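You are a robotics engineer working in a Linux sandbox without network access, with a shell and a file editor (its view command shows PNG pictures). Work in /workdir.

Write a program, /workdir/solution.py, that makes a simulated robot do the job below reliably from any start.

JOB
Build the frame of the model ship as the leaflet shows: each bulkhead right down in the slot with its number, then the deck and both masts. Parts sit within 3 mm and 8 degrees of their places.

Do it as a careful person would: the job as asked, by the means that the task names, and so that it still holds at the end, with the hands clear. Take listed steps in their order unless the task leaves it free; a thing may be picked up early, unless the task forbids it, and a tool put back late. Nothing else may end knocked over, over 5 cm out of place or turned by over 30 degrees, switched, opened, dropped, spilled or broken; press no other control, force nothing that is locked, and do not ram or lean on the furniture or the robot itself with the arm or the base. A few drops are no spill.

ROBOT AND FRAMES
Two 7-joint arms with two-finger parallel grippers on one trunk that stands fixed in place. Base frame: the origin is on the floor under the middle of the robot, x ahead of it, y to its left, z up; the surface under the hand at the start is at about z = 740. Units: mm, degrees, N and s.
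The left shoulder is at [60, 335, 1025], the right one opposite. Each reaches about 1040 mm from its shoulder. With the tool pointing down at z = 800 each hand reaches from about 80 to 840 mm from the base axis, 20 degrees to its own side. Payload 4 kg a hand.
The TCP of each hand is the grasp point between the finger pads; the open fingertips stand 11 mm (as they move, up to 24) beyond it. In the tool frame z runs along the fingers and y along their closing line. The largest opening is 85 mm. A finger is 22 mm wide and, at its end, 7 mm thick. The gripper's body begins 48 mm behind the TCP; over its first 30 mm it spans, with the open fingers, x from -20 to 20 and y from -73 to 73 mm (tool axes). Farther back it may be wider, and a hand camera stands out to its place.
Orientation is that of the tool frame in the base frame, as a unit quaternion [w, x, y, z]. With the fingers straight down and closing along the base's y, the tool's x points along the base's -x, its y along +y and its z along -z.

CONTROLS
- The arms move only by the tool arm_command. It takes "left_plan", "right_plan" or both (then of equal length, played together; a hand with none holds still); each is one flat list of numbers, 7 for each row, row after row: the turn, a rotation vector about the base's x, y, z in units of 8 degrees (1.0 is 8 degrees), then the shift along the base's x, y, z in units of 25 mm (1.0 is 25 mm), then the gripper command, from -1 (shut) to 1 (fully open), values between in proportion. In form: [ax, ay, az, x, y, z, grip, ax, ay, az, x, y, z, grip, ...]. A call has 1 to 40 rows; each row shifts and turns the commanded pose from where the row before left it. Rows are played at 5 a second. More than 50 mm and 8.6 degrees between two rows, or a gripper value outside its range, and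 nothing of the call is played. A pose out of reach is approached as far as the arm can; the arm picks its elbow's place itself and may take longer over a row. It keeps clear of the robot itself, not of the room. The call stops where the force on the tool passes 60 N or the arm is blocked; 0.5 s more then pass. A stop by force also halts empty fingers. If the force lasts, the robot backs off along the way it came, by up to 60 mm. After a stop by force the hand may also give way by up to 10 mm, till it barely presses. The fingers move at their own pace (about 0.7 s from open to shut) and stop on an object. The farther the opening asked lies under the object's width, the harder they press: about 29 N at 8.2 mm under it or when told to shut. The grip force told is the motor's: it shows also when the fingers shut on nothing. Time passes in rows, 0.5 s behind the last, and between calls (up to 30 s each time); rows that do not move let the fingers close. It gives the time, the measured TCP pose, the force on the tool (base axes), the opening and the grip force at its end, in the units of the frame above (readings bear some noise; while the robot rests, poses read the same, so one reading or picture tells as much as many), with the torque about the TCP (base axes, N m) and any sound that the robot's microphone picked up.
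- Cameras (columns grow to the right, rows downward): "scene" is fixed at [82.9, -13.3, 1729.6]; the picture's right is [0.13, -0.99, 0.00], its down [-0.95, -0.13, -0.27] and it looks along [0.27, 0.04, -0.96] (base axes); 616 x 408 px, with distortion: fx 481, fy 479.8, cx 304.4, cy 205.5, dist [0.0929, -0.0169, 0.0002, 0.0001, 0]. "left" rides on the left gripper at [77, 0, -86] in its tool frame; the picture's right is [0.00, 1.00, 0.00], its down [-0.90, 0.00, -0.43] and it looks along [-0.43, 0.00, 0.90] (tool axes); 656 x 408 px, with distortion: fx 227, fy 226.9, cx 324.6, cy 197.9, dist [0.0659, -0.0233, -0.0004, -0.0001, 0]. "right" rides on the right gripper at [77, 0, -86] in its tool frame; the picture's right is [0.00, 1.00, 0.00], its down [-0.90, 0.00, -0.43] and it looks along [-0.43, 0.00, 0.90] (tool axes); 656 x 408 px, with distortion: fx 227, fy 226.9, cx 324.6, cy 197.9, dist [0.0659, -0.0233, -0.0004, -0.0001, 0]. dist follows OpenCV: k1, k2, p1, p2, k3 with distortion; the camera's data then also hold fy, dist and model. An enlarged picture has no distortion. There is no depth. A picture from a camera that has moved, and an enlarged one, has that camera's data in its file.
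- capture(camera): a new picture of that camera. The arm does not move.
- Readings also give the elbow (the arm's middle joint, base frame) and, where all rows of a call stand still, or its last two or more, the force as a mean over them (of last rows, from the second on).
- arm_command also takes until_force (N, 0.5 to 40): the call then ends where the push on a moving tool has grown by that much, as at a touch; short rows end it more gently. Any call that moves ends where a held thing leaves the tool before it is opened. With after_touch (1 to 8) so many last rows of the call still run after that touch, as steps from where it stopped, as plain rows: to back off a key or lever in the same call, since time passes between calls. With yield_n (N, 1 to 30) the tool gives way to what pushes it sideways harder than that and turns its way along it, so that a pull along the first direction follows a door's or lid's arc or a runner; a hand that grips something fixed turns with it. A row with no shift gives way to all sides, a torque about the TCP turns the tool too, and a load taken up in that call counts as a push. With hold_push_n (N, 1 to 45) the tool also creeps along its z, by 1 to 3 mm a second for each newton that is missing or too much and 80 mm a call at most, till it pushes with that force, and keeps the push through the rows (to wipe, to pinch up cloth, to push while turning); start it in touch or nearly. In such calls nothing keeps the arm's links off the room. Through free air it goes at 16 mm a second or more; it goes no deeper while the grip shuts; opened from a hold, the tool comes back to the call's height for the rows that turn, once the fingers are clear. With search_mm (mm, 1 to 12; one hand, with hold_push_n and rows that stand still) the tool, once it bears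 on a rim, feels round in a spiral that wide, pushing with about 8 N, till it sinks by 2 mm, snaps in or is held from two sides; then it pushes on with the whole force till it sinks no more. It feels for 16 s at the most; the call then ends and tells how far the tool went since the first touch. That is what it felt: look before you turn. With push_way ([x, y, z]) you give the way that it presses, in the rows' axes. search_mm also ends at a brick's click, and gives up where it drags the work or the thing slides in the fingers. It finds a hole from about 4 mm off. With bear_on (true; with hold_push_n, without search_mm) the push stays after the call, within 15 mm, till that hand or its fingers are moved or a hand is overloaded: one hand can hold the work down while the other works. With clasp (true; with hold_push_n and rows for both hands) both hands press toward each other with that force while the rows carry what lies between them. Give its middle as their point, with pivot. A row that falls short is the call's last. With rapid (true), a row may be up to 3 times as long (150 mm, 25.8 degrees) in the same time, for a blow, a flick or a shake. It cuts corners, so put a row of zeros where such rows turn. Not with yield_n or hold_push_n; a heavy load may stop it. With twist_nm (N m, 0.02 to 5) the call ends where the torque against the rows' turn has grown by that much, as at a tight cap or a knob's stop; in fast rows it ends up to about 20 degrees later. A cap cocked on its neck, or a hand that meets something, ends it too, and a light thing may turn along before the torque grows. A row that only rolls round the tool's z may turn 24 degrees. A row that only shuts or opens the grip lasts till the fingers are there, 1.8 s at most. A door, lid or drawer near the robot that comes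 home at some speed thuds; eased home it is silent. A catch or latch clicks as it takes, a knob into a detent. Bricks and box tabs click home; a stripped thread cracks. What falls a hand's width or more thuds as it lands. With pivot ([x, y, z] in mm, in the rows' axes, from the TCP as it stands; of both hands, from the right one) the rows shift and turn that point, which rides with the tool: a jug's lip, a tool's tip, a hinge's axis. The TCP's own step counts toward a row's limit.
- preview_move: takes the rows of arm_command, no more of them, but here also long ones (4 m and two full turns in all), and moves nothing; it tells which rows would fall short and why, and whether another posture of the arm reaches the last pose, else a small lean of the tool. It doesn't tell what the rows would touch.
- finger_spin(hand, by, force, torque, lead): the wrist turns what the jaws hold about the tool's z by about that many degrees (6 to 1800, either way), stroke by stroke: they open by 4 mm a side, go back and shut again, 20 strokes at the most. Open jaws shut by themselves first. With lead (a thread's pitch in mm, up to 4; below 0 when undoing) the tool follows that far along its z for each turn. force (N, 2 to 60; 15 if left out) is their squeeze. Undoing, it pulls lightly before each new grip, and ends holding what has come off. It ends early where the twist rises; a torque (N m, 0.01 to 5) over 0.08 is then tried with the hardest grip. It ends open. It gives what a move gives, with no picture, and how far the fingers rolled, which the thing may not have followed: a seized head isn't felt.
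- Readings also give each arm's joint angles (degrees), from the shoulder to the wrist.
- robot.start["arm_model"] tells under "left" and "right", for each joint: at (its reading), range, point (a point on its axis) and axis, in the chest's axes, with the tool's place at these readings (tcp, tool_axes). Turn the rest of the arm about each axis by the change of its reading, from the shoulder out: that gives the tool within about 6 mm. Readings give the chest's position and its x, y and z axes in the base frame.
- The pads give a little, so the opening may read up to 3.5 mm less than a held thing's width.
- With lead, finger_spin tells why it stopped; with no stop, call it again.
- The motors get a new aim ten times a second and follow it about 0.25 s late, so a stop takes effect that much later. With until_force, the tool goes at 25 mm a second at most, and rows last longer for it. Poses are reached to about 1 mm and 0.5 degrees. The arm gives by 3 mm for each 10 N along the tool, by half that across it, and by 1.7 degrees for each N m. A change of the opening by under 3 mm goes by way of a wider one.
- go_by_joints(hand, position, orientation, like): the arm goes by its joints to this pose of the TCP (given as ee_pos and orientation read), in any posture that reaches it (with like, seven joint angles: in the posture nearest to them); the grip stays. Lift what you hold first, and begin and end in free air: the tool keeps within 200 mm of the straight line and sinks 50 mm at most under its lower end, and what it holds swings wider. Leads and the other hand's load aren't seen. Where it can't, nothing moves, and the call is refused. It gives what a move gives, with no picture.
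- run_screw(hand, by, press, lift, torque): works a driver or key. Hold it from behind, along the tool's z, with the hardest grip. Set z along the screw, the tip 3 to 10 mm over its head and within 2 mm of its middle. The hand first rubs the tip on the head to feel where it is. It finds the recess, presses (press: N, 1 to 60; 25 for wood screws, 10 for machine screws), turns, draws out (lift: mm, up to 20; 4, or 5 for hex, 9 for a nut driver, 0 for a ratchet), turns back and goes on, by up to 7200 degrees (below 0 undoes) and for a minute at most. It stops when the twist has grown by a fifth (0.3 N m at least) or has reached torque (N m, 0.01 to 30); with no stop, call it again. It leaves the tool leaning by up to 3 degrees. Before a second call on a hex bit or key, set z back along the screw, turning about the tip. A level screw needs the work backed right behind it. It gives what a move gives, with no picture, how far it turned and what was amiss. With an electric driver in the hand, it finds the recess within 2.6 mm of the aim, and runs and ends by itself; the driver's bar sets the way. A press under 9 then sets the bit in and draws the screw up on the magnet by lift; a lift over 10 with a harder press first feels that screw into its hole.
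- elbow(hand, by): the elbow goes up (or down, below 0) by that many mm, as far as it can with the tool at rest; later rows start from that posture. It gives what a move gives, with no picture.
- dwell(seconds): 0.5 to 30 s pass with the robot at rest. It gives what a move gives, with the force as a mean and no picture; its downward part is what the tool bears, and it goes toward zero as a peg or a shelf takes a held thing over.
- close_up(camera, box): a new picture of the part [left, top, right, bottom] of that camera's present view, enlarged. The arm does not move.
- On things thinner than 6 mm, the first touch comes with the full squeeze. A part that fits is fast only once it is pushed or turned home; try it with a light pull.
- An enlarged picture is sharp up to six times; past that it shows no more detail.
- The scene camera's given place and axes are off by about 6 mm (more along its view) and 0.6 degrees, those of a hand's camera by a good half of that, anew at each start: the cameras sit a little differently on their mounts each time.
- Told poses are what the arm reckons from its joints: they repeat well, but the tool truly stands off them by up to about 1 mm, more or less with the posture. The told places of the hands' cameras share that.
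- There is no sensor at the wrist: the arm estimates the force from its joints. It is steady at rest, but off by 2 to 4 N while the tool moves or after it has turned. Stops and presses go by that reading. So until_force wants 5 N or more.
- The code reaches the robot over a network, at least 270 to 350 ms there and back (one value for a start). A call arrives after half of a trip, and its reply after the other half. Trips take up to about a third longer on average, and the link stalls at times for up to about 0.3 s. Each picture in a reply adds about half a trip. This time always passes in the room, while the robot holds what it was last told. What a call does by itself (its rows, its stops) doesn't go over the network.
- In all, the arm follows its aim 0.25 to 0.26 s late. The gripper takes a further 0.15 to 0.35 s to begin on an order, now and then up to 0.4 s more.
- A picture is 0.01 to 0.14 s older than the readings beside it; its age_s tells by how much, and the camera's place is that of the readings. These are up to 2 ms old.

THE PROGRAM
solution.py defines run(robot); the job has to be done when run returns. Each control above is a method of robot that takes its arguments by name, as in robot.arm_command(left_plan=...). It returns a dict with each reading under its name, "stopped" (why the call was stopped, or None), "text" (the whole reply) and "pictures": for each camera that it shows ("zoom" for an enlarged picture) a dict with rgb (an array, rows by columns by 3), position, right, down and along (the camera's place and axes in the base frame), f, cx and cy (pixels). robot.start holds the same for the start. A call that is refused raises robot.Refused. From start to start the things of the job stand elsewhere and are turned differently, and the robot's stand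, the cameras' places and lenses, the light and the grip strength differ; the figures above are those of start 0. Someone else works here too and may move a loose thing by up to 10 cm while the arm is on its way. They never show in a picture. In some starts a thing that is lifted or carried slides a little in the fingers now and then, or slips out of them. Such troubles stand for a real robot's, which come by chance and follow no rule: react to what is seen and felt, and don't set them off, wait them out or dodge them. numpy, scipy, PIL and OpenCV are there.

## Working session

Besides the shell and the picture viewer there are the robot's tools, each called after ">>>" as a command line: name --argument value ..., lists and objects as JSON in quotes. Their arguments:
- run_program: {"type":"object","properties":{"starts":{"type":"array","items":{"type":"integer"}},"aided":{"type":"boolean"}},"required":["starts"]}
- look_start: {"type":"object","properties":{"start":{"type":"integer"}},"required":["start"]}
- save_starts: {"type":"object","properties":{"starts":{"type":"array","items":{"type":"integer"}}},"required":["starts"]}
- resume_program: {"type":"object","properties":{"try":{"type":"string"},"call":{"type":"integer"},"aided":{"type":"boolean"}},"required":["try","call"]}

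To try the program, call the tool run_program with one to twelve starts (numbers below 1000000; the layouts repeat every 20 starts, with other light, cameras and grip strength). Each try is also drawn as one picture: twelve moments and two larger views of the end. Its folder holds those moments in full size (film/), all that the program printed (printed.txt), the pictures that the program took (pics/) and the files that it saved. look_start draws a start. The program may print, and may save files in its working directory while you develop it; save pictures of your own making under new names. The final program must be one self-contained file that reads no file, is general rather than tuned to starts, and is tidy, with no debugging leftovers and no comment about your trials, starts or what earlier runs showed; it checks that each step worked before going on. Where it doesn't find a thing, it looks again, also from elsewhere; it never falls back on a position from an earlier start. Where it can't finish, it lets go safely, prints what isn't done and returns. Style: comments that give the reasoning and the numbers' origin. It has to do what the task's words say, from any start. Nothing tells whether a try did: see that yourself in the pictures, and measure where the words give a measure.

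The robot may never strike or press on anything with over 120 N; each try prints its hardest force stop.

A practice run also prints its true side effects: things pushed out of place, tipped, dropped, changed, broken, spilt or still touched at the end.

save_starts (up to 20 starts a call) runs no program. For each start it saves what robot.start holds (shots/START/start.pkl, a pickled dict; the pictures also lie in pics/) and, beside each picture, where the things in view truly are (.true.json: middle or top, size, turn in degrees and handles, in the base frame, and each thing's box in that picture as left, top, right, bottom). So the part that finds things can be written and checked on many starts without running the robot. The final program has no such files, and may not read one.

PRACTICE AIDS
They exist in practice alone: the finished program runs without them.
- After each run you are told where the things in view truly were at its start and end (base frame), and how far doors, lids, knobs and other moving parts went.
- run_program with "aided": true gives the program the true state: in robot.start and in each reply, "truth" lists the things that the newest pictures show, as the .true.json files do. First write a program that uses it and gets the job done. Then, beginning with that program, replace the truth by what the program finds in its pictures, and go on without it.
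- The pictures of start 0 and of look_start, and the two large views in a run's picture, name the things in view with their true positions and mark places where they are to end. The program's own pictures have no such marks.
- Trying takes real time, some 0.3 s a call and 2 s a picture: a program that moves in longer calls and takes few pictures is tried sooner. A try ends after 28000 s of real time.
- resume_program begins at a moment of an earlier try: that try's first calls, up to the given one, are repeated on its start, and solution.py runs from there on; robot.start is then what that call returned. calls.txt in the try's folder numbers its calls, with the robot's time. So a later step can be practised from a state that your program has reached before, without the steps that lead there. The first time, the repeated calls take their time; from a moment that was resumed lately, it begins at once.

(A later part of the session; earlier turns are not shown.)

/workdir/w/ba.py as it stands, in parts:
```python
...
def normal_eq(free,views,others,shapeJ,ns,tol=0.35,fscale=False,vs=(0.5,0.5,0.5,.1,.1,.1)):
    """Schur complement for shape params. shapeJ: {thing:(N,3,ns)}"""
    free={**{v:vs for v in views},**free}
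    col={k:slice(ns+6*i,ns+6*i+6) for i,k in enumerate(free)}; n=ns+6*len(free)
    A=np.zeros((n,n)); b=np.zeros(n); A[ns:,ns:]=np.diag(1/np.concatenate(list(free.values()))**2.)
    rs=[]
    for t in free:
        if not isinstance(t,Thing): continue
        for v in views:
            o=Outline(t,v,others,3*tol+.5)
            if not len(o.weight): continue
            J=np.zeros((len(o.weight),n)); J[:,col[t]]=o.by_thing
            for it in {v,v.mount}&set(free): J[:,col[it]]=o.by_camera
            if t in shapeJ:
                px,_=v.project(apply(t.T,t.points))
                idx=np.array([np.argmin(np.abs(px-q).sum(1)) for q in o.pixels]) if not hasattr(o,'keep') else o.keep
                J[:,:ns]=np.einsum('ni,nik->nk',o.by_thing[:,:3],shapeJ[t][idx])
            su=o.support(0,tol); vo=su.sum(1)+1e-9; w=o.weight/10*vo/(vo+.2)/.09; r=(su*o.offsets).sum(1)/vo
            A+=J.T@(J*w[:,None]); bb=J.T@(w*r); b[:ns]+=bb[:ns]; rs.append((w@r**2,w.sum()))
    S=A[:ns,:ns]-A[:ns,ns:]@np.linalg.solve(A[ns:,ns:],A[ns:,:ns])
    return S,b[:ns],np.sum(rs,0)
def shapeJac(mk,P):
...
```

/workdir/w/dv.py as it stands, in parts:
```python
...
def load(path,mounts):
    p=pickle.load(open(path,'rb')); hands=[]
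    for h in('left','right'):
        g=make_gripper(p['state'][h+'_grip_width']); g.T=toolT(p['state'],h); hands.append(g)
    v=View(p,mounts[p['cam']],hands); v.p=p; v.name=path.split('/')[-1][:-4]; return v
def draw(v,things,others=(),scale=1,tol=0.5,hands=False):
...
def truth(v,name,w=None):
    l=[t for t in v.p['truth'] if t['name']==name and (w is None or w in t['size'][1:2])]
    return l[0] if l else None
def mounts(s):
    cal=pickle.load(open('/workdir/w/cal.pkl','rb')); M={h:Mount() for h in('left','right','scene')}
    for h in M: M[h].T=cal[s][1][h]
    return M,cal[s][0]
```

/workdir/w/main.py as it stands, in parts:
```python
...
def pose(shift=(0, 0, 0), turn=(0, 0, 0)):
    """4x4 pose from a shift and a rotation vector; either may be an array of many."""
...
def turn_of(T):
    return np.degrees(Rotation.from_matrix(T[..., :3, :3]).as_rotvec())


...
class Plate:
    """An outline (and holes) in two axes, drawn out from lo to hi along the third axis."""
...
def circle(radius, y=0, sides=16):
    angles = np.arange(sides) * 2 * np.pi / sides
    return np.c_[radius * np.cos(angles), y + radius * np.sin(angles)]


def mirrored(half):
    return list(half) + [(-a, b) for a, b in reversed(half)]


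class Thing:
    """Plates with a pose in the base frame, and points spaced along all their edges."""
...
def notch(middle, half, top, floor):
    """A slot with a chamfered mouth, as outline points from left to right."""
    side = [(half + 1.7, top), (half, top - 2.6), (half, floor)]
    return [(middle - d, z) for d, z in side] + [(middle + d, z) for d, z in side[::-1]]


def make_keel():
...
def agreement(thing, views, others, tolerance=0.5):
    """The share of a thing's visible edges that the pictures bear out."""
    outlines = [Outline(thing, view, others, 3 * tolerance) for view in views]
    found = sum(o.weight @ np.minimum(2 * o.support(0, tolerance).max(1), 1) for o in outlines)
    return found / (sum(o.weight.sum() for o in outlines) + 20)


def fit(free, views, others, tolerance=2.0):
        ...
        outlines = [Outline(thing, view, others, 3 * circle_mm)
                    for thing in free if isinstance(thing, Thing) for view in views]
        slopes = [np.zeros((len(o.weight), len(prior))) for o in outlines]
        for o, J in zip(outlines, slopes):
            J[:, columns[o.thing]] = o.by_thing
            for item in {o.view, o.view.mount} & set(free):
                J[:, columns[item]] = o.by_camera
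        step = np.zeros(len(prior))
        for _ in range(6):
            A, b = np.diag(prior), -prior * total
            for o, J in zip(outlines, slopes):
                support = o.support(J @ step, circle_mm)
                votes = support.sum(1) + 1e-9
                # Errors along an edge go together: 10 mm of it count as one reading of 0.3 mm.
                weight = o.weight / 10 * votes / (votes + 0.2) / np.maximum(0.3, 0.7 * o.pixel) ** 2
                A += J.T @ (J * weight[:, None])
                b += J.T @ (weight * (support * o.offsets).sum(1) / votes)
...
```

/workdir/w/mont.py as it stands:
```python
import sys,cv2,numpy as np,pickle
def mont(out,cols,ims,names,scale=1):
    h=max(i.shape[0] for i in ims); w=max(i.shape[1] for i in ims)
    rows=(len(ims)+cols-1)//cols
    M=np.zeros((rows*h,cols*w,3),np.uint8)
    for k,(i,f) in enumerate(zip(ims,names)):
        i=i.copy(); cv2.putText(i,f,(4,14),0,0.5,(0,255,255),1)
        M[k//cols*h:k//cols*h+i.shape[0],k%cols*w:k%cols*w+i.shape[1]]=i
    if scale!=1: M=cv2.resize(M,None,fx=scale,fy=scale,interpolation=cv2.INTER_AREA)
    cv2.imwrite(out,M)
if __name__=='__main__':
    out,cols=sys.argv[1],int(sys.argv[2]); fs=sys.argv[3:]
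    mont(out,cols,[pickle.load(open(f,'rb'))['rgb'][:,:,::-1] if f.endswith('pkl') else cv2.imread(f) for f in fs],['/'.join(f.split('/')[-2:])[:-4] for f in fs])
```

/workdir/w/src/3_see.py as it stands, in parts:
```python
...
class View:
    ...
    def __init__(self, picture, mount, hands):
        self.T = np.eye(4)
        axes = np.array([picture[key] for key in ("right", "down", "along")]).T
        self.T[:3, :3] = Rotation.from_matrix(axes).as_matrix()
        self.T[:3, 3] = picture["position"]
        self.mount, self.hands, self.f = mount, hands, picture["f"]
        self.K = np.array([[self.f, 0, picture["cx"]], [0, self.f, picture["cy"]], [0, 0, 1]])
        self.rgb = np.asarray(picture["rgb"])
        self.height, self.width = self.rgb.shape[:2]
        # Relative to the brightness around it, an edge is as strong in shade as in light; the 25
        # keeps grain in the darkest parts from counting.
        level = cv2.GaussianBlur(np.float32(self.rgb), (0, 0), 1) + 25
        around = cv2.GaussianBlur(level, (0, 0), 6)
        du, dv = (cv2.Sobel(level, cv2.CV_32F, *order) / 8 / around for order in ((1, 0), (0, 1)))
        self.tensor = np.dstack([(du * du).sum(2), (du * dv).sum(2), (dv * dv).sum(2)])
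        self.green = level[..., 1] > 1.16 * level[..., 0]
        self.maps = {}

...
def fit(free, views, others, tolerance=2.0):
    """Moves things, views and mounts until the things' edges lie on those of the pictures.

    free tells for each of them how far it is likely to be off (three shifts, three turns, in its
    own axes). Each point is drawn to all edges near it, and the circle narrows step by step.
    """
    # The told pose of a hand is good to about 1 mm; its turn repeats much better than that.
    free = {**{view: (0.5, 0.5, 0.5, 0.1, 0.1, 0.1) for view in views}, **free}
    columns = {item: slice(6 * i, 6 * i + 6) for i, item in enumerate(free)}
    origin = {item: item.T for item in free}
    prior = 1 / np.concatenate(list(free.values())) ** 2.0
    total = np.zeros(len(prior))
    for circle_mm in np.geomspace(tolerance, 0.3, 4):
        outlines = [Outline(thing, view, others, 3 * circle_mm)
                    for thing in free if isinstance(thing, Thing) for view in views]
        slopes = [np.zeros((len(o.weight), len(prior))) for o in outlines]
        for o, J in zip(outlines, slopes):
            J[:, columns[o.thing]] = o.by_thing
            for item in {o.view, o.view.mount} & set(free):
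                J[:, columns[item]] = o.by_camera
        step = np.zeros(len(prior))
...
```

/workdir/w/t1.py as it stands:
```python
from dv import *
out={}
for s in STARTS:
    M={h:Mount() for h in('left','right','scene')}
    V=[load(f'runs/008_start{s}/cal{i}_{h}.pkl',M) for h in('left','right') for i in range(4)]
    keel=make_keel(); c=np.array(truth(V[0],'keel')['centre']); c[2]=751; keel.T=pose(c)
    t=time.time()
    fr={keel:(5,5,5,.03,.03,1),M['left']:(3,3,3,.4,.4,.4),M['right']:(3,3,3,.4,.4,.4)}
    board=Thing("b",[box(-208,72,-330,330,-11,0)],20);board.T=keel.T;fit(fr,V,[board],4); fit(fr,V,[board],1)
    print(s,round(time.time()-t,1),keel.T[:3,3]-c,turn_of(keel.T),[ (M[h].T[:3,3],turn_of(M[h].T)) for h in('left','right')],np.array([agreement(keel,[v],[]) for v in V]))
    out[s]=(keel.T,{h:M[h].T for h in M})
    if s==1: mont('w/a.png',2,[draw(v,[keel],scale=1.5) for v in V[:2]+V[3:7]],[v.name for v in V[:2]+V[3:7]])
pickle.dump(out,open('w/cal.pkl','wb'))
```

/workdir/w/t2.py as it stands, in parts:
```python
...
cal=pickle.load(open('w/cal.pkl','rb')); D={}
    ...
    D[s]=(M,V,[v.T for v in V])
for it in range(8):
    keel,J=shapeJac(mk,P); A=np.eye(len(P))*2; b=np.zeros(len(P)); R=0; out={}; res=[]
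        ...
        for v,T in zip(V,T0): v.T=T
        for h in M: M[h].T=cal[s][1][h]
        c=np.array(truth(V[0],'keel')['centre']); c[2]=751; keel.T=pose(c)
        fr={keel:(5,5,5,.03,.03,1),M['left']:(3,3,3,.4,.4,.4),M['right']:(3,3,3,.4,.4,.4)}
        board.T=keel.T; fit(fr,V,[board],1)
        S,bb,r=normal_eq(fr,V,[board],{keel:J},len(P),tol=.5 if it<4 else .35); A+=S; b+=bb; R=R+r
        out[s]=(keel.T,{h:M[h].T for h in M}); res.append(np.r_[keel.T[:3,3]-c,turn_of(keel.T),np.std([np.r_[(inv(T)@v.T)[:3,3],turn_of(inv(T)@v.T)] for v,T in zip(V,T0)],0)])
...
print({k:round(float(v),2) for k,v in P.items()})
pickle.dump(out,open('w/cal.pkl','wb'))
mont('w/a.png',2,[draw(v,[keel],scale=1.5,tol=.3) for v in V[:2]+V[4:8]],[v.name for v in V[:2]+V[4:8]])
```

```bash
cd /workdir && python3 - <<'E'
p='w/src/3_see.py'; s=open(p).read()
s=s.replace('''        self.mount, self.hands, self.f = mount, hands, picture["f"]''','''        self.told, self.mount, self.hands, self.f = self.T, mount, hands, picture["f"]''')
s=s.replace('''    origin = {item: item.T for item in free}
''','''    for view in views:
        view.T = view.told
    origin = {item: item.T for item in free}
''').replace("np.geomspace(tolerance, 0.3, 4)","np.geomspace(tolerance, 0.3, 5)")
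open(p,'w').write(s)
E
python3 w/t1.py | sed 's/array//g' | cut -c1-50; R=runs/008_start5; python3 w/mont.py w/a.png 3 $R/shor_pre0.pkl $R/shor_pre1.pkl $R/tall_pre0.pkl $R/shor_hov_o.pkl $R/shor_hov_h.pkl $R/shor_foot.pkl $R/tall_hov_o.pkl $R/tall_in_o.pkl $R/tall_in_h.pkl $R/deck_pre1.pkl $R/deck_in_h.pkl $R/end_scene.pkl; python3 - <<'E'
import json,glob
print(set(tuple(t['foot_top_z']) for f in glob.glob('/workdir/shots/*/pics/*scene.true.json') for t in (lambda d:d if isinstance(d,list) else d.get('things',d.get('truth')))(json.load(open(f))) if 'board' in t['name']))
E
```

```text
1 0.6 [-0.73  0.12 -0.25] [-0.03 -0.02 -0.14] [(([
3 2.4 [-0.23 -0.14  0.89] [-0.01 -0.06 -0.01] [(([
5 0.6 [-0.5  -0.1  -0.19] [ 0.01 -0.01 -0.14] [(([
7 0.6 [-0.24  0.47 -0.25] [ 0.02 -0.04  0.13] [(([
8 0.6 [-0.65  0.32  0.41] [ 0.02 -0.01  0.03] [(([
9 0.6 [0.02 0.49 0.75] [ 0.01 -0.11 -0.05] [(([-3.
10 0.6 [-0.33  0.45  0.09] [ 0.03 -0.03 -0.1 ] [((
12 0.6 [-0.09  0.64  0.83] [ 0.05 -0.03 -0.02] [((
16 0.6 [-0.24 -0.27  0.03] [-0.01 -0.01  0.05] [((
20 0.6 [0.31 0.34 0.07] [ 0.01 -0.04 -0.07] [(([-3
{(740.0, 801.0)}
```

View /workdir/w/a.png

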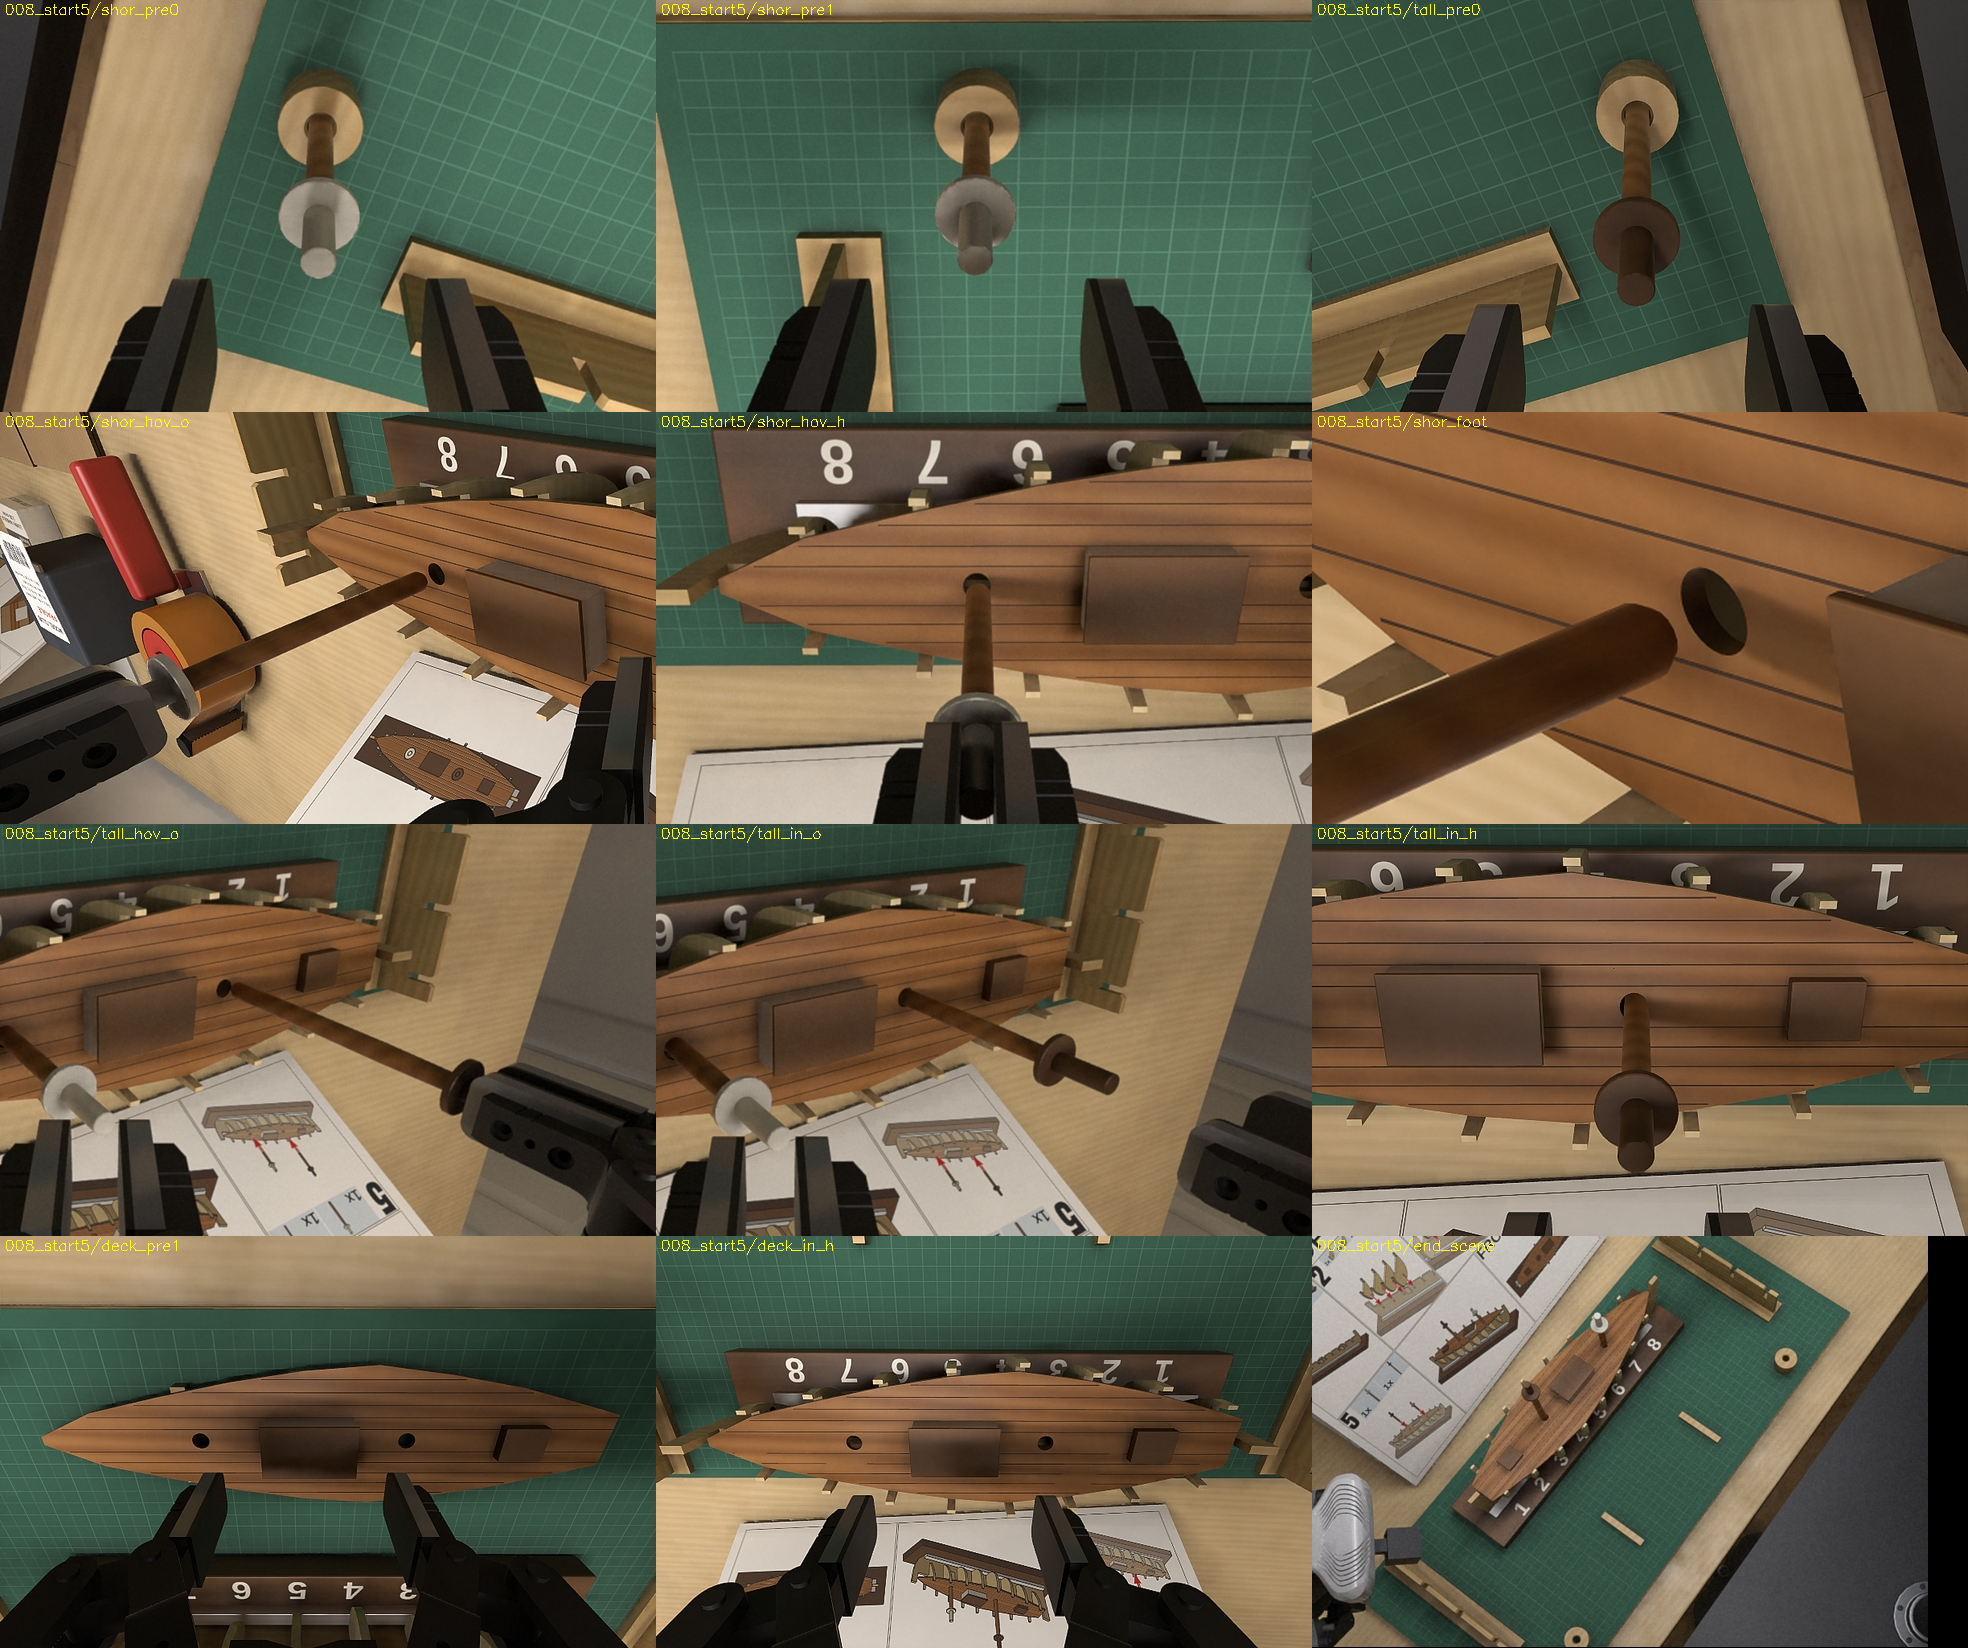

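```bash
cd /workdir && cat > w/t7.py <<'E'
from ba import *
from types import SimpleNamespace as NS
keel=make_keel()
def mkboard(P):
    p=NS(**P); pl=[box(p.x0,p.x1,-p.y,p.y,-11,0)]
    sp=[(p.s1,p.rt),(p.s1,p.bt),(p.s0,p.bt),(p.s0,p.rt)]
    for x in(-110,-58,-6,46): sp+=notch(x,p.sl,p.rt,p.sf)
    for s in(1,-1):
        pl+=[box(p.b0,p.b1,s*268-p.bw,s*268+p.bw,-1,p.bt),Plate('y',s*268-2.5,s*268+2.5,sp),Plate('z',-1,p.hh,circle(p.hr,215*s)+[-178,0],circle(p.hi,215*s)+[-178,0])]
    for y in(p.t0,p.t1): pl.append(box(-140-p.tl,-140+p.tl,y-p.tw,y+p.tw,-1,8))
    return Thing('board',pl,4)
def mkdeck(P):
    p=NS(**P)
    side=[(p.sw,p.sy)]+[(WIDTHS[n]/2-P[f'w{n}'],SLOTS[n]) for n in WIDTHS]+[(p.bw,p.by)]
    return Thing('deck',[Plate('z',0,3,mirrored(side),*[circle(p.hr,y) for y in(38,-76)]),box(-p.cx,p.cx,p.cy0,p.cy1,3,p.cz),box(-p.rx,p.rx,p.ry0,p.ry1,p.cz,p.rz),box(-p.hx,p.hx,p.hy0,p.hy1,3,p.hz)],3)
def mkmast(L):
    def mk(P):
        p=NS(**P)
        return Thing('m',[Plate('z',p.f,p.c0,circle(p.r)),Plate('z',p.c0,p.c1,circle(p.cr)),Plate('z',p.c1,L,circle(p.pr))],3)
    return mk
def ba(mk,P,D,sig,tols=(2,1.5,1,1,.6,.6,.4,.4),tie=False):
    P={k:v+np.random.rand()*.01 for k,v in P.items()}
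    for tol in tols:
        th,J=shapeJac(mk,P); A=np.eye(len(P))*1; b=np.zeros(len(P)); R=0; res=[];L=[]
        for V,T,KT in D:
            th.T=T; keel.T=KT; oth=[keel,th]
            if not tie: board.T=KT; oth.append(board)
            if th.name=='m': deck.T=KT@at(z=78); oth.append(deck)
            fr={keel:(1,1,.3,.03,.03,.2),th:sig} if th.name!='m' else {th:sig,deck:(1,1,.3,.03,.03,.3)}
            fit(fr,V,oth,2)
            S,bb,r=normal_eq(fr,V,oth,{th:J},len(P),tol=tol); A+=S; b+=bb; R=R+r
            rel=inv(keel.T)@th.T; res.append(np.r_[rel[:3,3],turn_of(rel),agreement(th,V,oth)])
            if tol==tols[-1] and len(L)<6: L+=[draw(v,[th],oth,tol=.3) for v in V]
        d=np.linalg.solve(A,b); P={k:P[k]+x for k,x in zip(P,d)}
    print(th.name,np.sqrt(R[0]/R[1]).round(3),{k:round(float(v),2) for k,v in P.items()})
    n=len(D)//len(SS)
    for i in range(n): print('   ',np.median(res[i::n],0),np.std(res[i::n],0))
    return th,L[:6]
SS=[3,5,8,9,10,12]
def data(groups):
    D=[]
    for s in SS:
        M,KT=mounts(s)
        for names,f in groups:
            V=[load(f'runs/008_start{s}/{k}.pkl',M) for k in names]; D.append((V,f(V,KT),KT))
    return D
board,L0=ba(mkboard,dict(x0=-208,x1=72,y=330,s0=-124,s1=60,rt=50,bt=5,sl=2.8,sf=30,b0=-128,b1=64,bw=15,hh=25,hr=14,hi=5,t0=-82,t1=82,tl=32,tw=4),
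  data([(['b8_pre0','b7_pre0','shor_pre0','tall_pre1','shor_pre1','tall_pre0','b8_pre1','b7_pre1'],lambda V,K:K)]),(.5,.5,.3,.03,.03,.1),tols=(3,3,3,2,2,2,1,1,1,.6,.4,.4),tie=True)
tr=lambda name,d:lambda V,K:pose(np.array(truth(V[0],name)['centre'])+d)
deck,L1=ba(mkdeck,dict(sw=15.5,sy=150.6,bw=2.5,by=-163,hr=4.8,cx=14,cy0=-40,cy1=8,cz=15.5,rx=15,ry0=-41,ry1=9,rz=17.6,hx=10,hy0=88,hy1=112,hz=8.3,**{f'w{n}':5.5 for n in WIDTHS}),
  data([(g,tr('deck',[0,6.3,-9])) for g in(['deck_pre0','deck_pre1'],['deck_hov_o','deck_hov_h'],['deck_in_h','shor_hov_o'])]),(1,1,1,.5,.5,.5))
L2=[]
for nm in MAST_LENGTHS:
    L=MAST_LENGTHS[nm]; t=nm[:4]
    _,l=ba(mkmast(L),dict(f=1,c0=L-23,c1=L-20,r=4,cr=10,pr=4),data([([f'{t}_{a}' for a in g],tr(nm,[0,0,-L/2])) for g in(['pre0','pre1'],['hov_o','hov_h'],['in_o','in_h'])]),(1,1,1,2,2,.01)); L2+=l
mont('w/a.png',3,L0+L1,['']*12); mont('w/b.png',3,L2,['']*12)
E
python3 w/t7.py
```

```text
board 0.229 {'x0': -206.53, 'x1': 73.54, 'y': 309.81, 's0': -122.25, 's1': 65.65, 'rt': 11.81, 'bt': -2.05, 'sl': -0.85, 'sf': -5.52, 'b0': -128.59, 'b1': 68.61, 'bw': 17.04, 'hh': 15.82, 'hr': 15.32, 'hi': 2.21, 't0': -90.94, 't1': 80.81, 'tl': 27.85, 'tw': 11.77}
    [-1.3  -0.36 -0.3   0.01  0.    0.03  0.65] [0.17 0.15 0.11 0.01 0.   0.05 0.02]
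deck 0.287 {'sw': 15.63, 'sy': 149.8, 'bw': 2.61, 'by': -162.65, 'hr': 4.71, 'cx': 14.78, 'cy0': -40.9, 'cy1': 8.55, 'cz': 17.42, 'rx': 14.89, 'ry0': -40.95, 'ry1': 8.76, 'rz': 17.4, 'hx': 10.01, 'hy0': 88.0, 'hy1': 111.83, 'hz': 8.72, 'w1': 5.65, 'w2': 5.58, 'w3': 5.69, 'w4': 5.74, 'w5': 5.74, 'w6': 5.72, 'w7': 5.71, 'w8': 5.68}
    [-139.58    4.27    8.99    0.08    0.13    0.08    0.93] [0.17 0.12 0.13 0.03 0.19 0.07 0.01]
    [ 0.43 -0.43 99.38 -0.19  0.29  0.22  0.86] [0.38 0.4  0.45 0.21 0.33 0.17 0.01]
    [ 0.2  -1.47 77.98  0.13  0.57  0.02  0.86] [0.43 0.65 0.04 0.02 0.1  0.17 0.02]
m 0.204 {'f': 0.43, 'c0': 113.06, 'c1': 112.99, 'r': 3.78, 'cr': 10.21, 'pr': 3.76}
    [-178.11  214.77    0.53   -0.01    0.01    0.04    0.89] [0.21 0.34 0.14 0.03 0.03 0.06 0.01]
    [ 0.44 38.47 88.   -0.07  0.58  0.04  0.88] [0.91 0.4  0.73 0.07 0.2  0.06 0.01]
    [ 0.09 38.57 50.02  0.05  0.18  0.04  0.87] [0.26 0.24 0.06 0.05 0.07 0.06 0.01]
m 0.219 {'f': 0.28, 'c0': 85.95, 'c1': 85.9, 'r': 3.83, 'cr': 10.23, 'pr': 3.9}
    [-177.41 -215.77    0.18   -0.18    0.13    0.04    0.88] [0.33 0.4  0.2  0.03 0.04 0.06 0.01]
    [  0.62 -76.13  88.33  -0.08   0.22   0.04   0.85] [0.63 0.74 0.36 0.26 0.32 0.06 0.01]
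    [  0.28 -76.29  50.38   0.01   0.2    0.04   0.89] [0.53 0.49 0.03 1.05 0.73 0.06 0.02]
```

View /workdir/w/a.png

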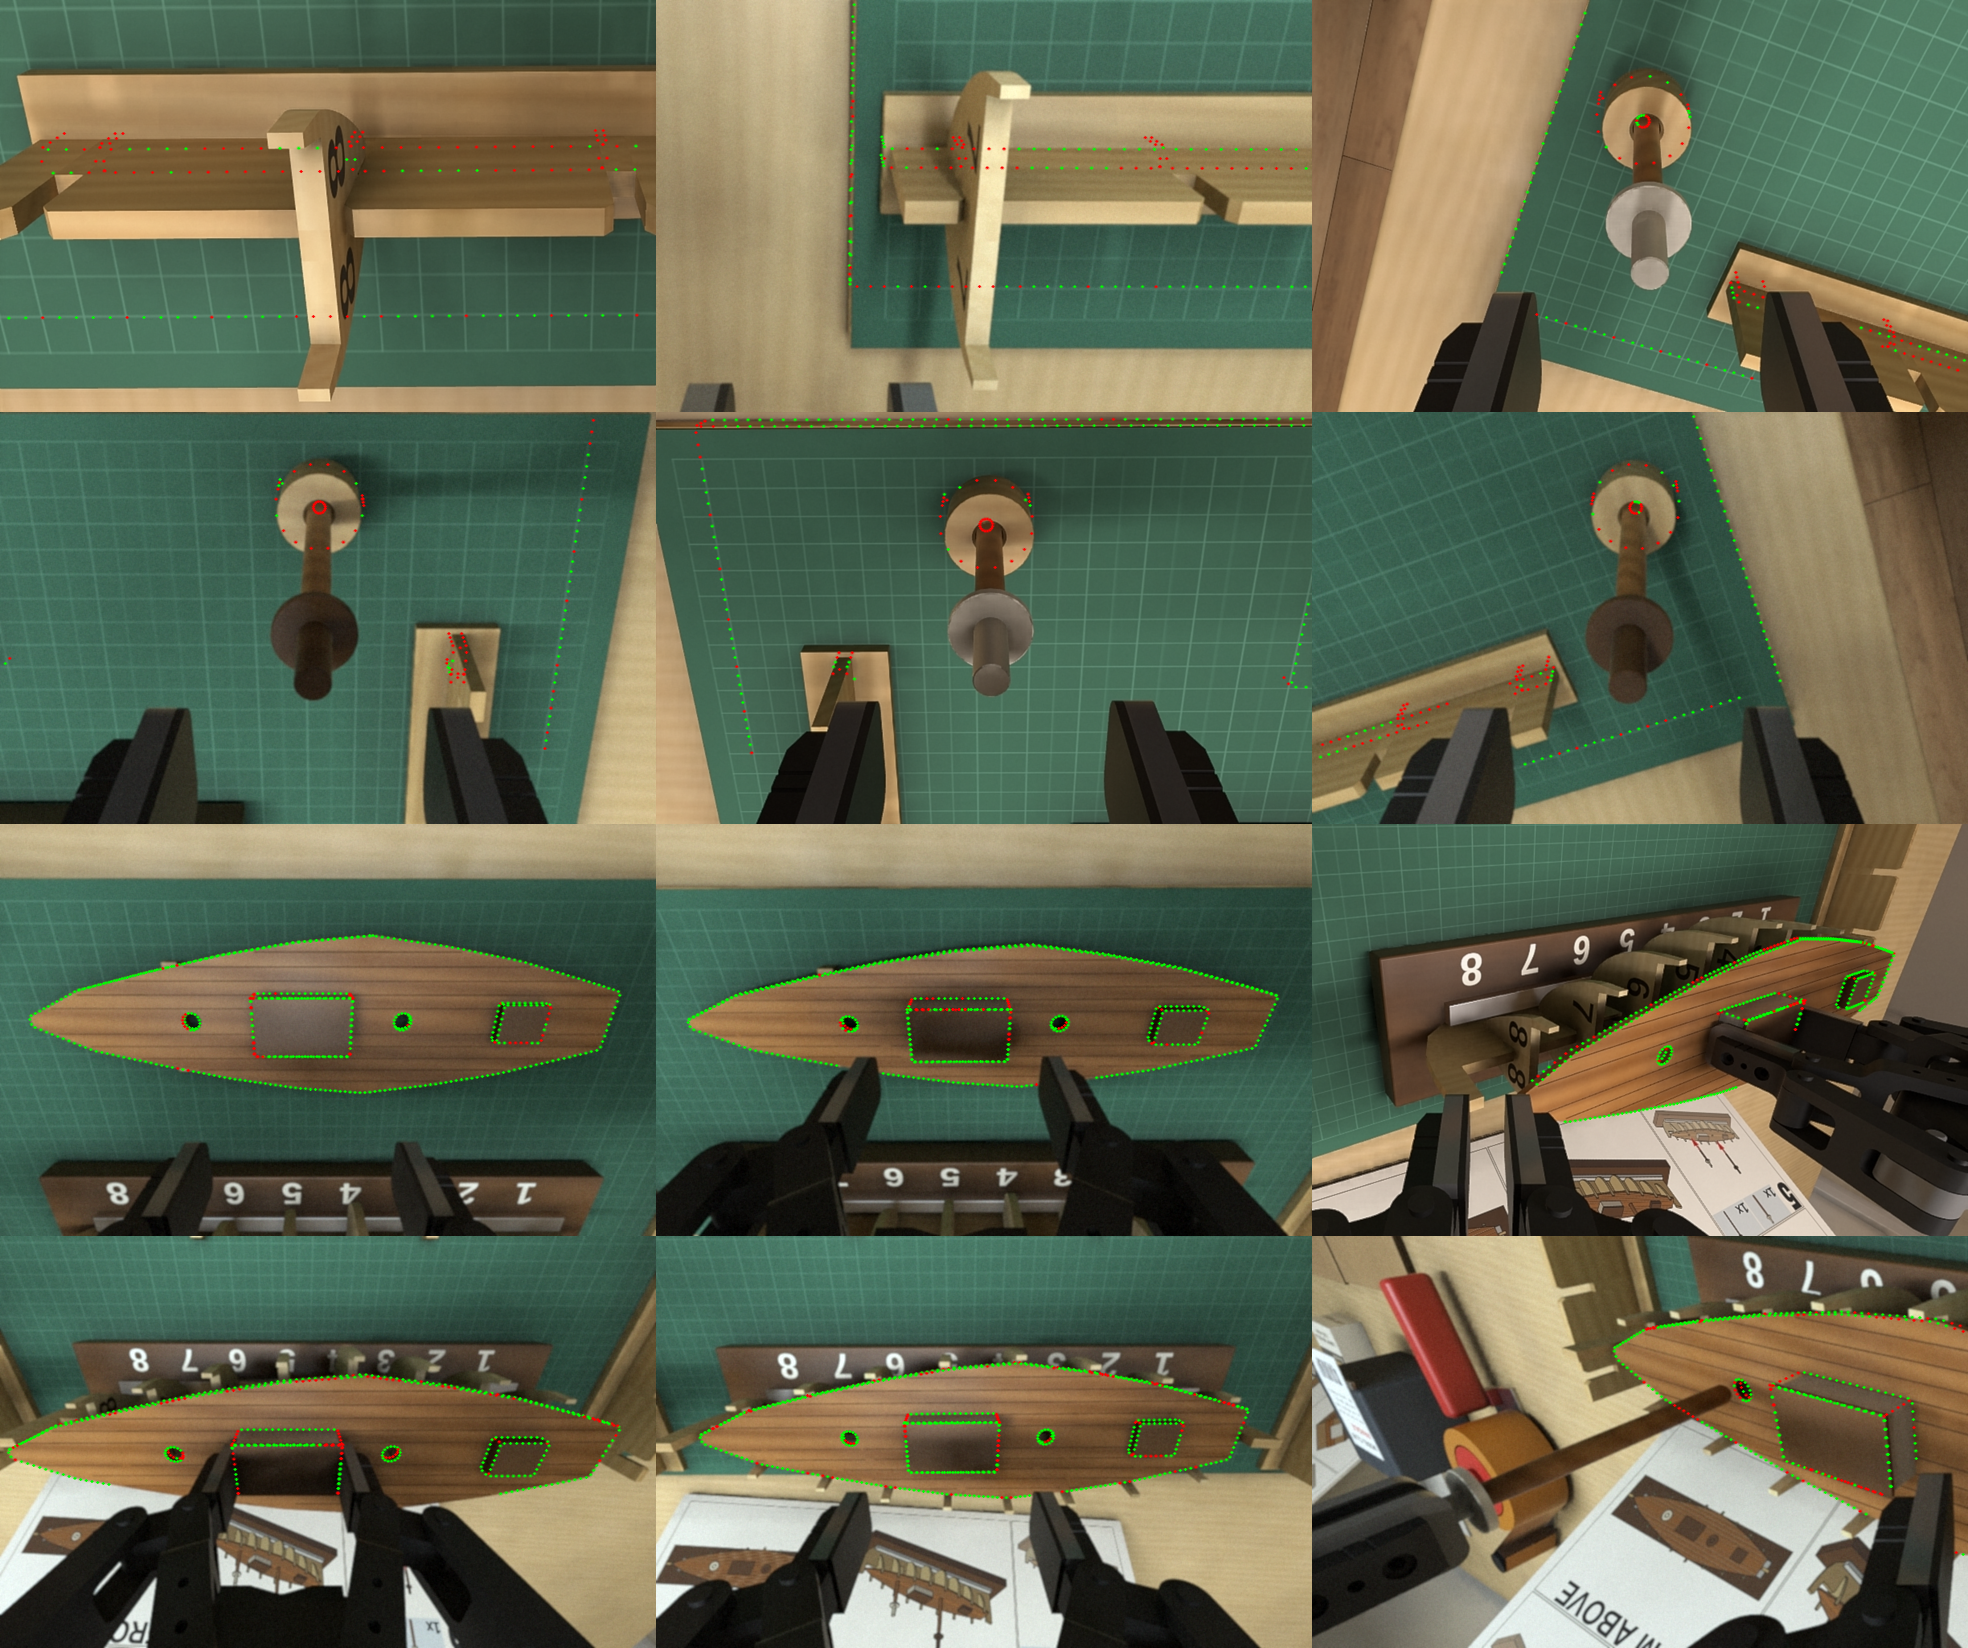

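```bash
cd /workdir && python3 - <<'E'
s=open('w/ba.py').read()
s=s.replace("b[:ns]+=bb[:ns];","b+=bb;").replace("    return S,b[:ns],np.sum(rs,0)","""    for k in free:
        D=inv(k.told if isinstance(k,View) else k.origin)@k.T; b[col[k]]-=np.r_[D[:3,3],turn_of(D)]/np.array(free[k])**2.
    return S,b[:ns]-A[:ns,ns:]@np.linalg.solve(A[ns:,ns:],b[ns:]),np.sum(rs,0)""")
s+='''
_fit=fit
def fit(free,*a,**k):
    for t in free: t.origin=t.T
    _fit(free,*a,**k)
'''
open('w/ba.py','w').write(s)
s=open('w/t7.py').read()
s=s.replace("s0=-124,s1=60,rt=50,bt=5,sl=2.8,sf=30,b0=-128,b1=64,bw=15,hh=25,hr=14,hi=5,t0=-82,t1=82,tl=32,tw=4","s0=-126,s1=60,rt=50,bt=5,sl=2.8,sf=30,b0=-130,b1=64,bw=15,hh=25,hr=13,hi=5,t0=-82,t1=82,tl=32,tw=4").replace("tols=(2,1.5,1,1,.6,.6,.4,.4)","tols=(.7,.5,.5,.4,.3,.3,.3)").replace("(3,3,3,2,2,2,1,1,1,.6,.4,.4)","(1.5,1.5,1.5,1,1,1,.6,.4,.4)")
s=s.replace(",box(-p.cx,p.cx,p.cy0,p.cy1,3,p.cz),box(-p.rx,p.rx,p.ry0,p.ry1,p.cz,p.rz)",",box(-p.rx,p.rx,p.ry0,p.ry1,3,p.rz)")
open('w/t7.py','w').write(s)
s=open('w/t2.py').read()
s=s.replace("for h in M: M[h].T=cal[s][1][h]","for h in M: M[h].T=cal[s][1][h]").replace("keel:(5,5,5,.03,.03,1)","keel:(5,5,.2,.03,.03,1)").replace("pickle.dump(out,open('w/cal.pkl','wb'))","").replace("range(8)","range(6)").replace(".5 if it<4 else .35",".4 if it<2 else .3")
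open('w/t2.py','w').write(s)
E
python3 w/t2.py | tail -2; python3 w/t7.py
```

```text
5 0.255 117366.0 [-0.15  0.22  0.09  0.   -0.02 -0.03  0.23  0.26  0.3   0.06  0.06  0.05] [0.3  0.29 0.02 0.01 0.02 0.06]
{'sh': 2.74, 'sm': 4.44, 'sc': 2.46, 'top': 66.4, 'sf': 46.12, 'mh': 4.38, 'mm': 6.03, 'mf': 47.13, 'a0': 160.49, 's0': -160.02, 's1': -168.2, 's2': -173.85, 's3': -178.0, 's4': -180.92, 's5': -168.88, 's6': -165.02, 'st': 92.61, 'a1': 151.94, 'a2': 152.18, 'a3': 165.91, 'at': 89.66, 'cl': 7.03, 'co': 7.6, 'cm': 5.43, 'ci': 4.44, 'cb': 44.27, 't': 2.67, 'bx': 41.22, 'by0': -181.46, 'by1': 181.48, 'bz': 17.54, 'rx': 13.31, 'ry0': -150.5, 'ry1': 160.5, 'rz': 23.8, 'bx0': 41.4, 'by': 181.64, 'bz0': 17.48}
board 0.134 {'x0': -207.6, 'x1': 71.45, 'y': 329.49, 's0': -126.05, 's1': 62.02, 'rt': 50.95, 'bt': 6.27, 'sl': 2.84, 'sf': 30.45, 'b0': -128.09, 'b1': 63.94, 'bw': 16.04, 'hh': 22.96, 'hr': 14.2, 'hi': 5.44, 't0': -81.55, 't1': 81.29, 'tl': 29.99, 'tw': 2.83}
    [ 0.05 -0.34 -0.23 -0.01  0.    0.05  0.92] [0.14 0.07 0.11 0.01 0.01 0.03 0.01]
deck 0.283 {'sw': 15.64, 'sy': 149.99, 'bw': 2.62, 'by': -162.72, 'hr': 4.69, 'cx': 14.0, 'cy0': -40.0, 'cy1': 8.0, 'cz': 15.51, 'rx': 14.72, 'ry0': -41.0, 'ry1': 8.44, 'rz': 17.68, 'hx': 10.0, 'hy0': 88.06, 'hy1': 111.9, 'hz': 8.76, 'w1': 5.59, 'w2': 5.56, 'w3': 5.68, 'w4': 5.74, 'w5': 5.72, 'w6': 5.72, 'w7': 5.71, 'w8': 5.67}
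    [-139.58    4.45    8.86   -0.     -0.14    0.06    0.94] [0.17 0.11 0.15 0.02 0.15 0.07 0.  ]
    [ 0.53 -0.36 99.25 -0.21  0.23  0.21  0.87] [0.37 0.42 0.4  0.22 0.14 0.16 0.01]
    [ 0.27 -1.26 77.75  0.04  0.27 -0.01  0.85] [0.43 0.67 0.04 0.01 0.1  0.17 0.02]
m 0.196 {'f': 0.82, 'c0': 110.92, 'c1': 113.21, 'r': 3.78, 'cr': 10.09, 'pr': 3.77}
    [-177.98  214.73    0.43    0.     -0.      0.04    0.89] [0.27 0.38 0.23 0.03 0.02 0.06 0.01]
    [ 0.24 38.47 87.7  -0.02  0.56  0.04  0.9 ] [0.89 0.42 0.64 0.06 0.21 0.06 0.01]
    [-0.16 38.5  50.03  0.08  0.18  0.04  0.88] [0.23 0.28 0.06 0.06 0.07 0.06 0.01]
m 0.207 {'f': 0.85, 'c0': 83.85, 'c1': 86.23, 'r': 3.82, 'cr': 10.11, 'pr': 3.92}
    [-177.57 -215.68    0.21   -0.16    0.16    0.04    0.87] [0.34 0.42 0.17 0.03 0.05 0.06 0.01]
    [  0.5  -76.02  87.55   0.     0.17   0.04   0.87] [0.61 0.72 0.38 0.26 0.27 0.06 0.01]
    [  0.21 -76.25  49.94  -0.     0.21   0.04   0.88] [0.53 0.53 0.04 1.06 0.74 0.06 0.02]
```

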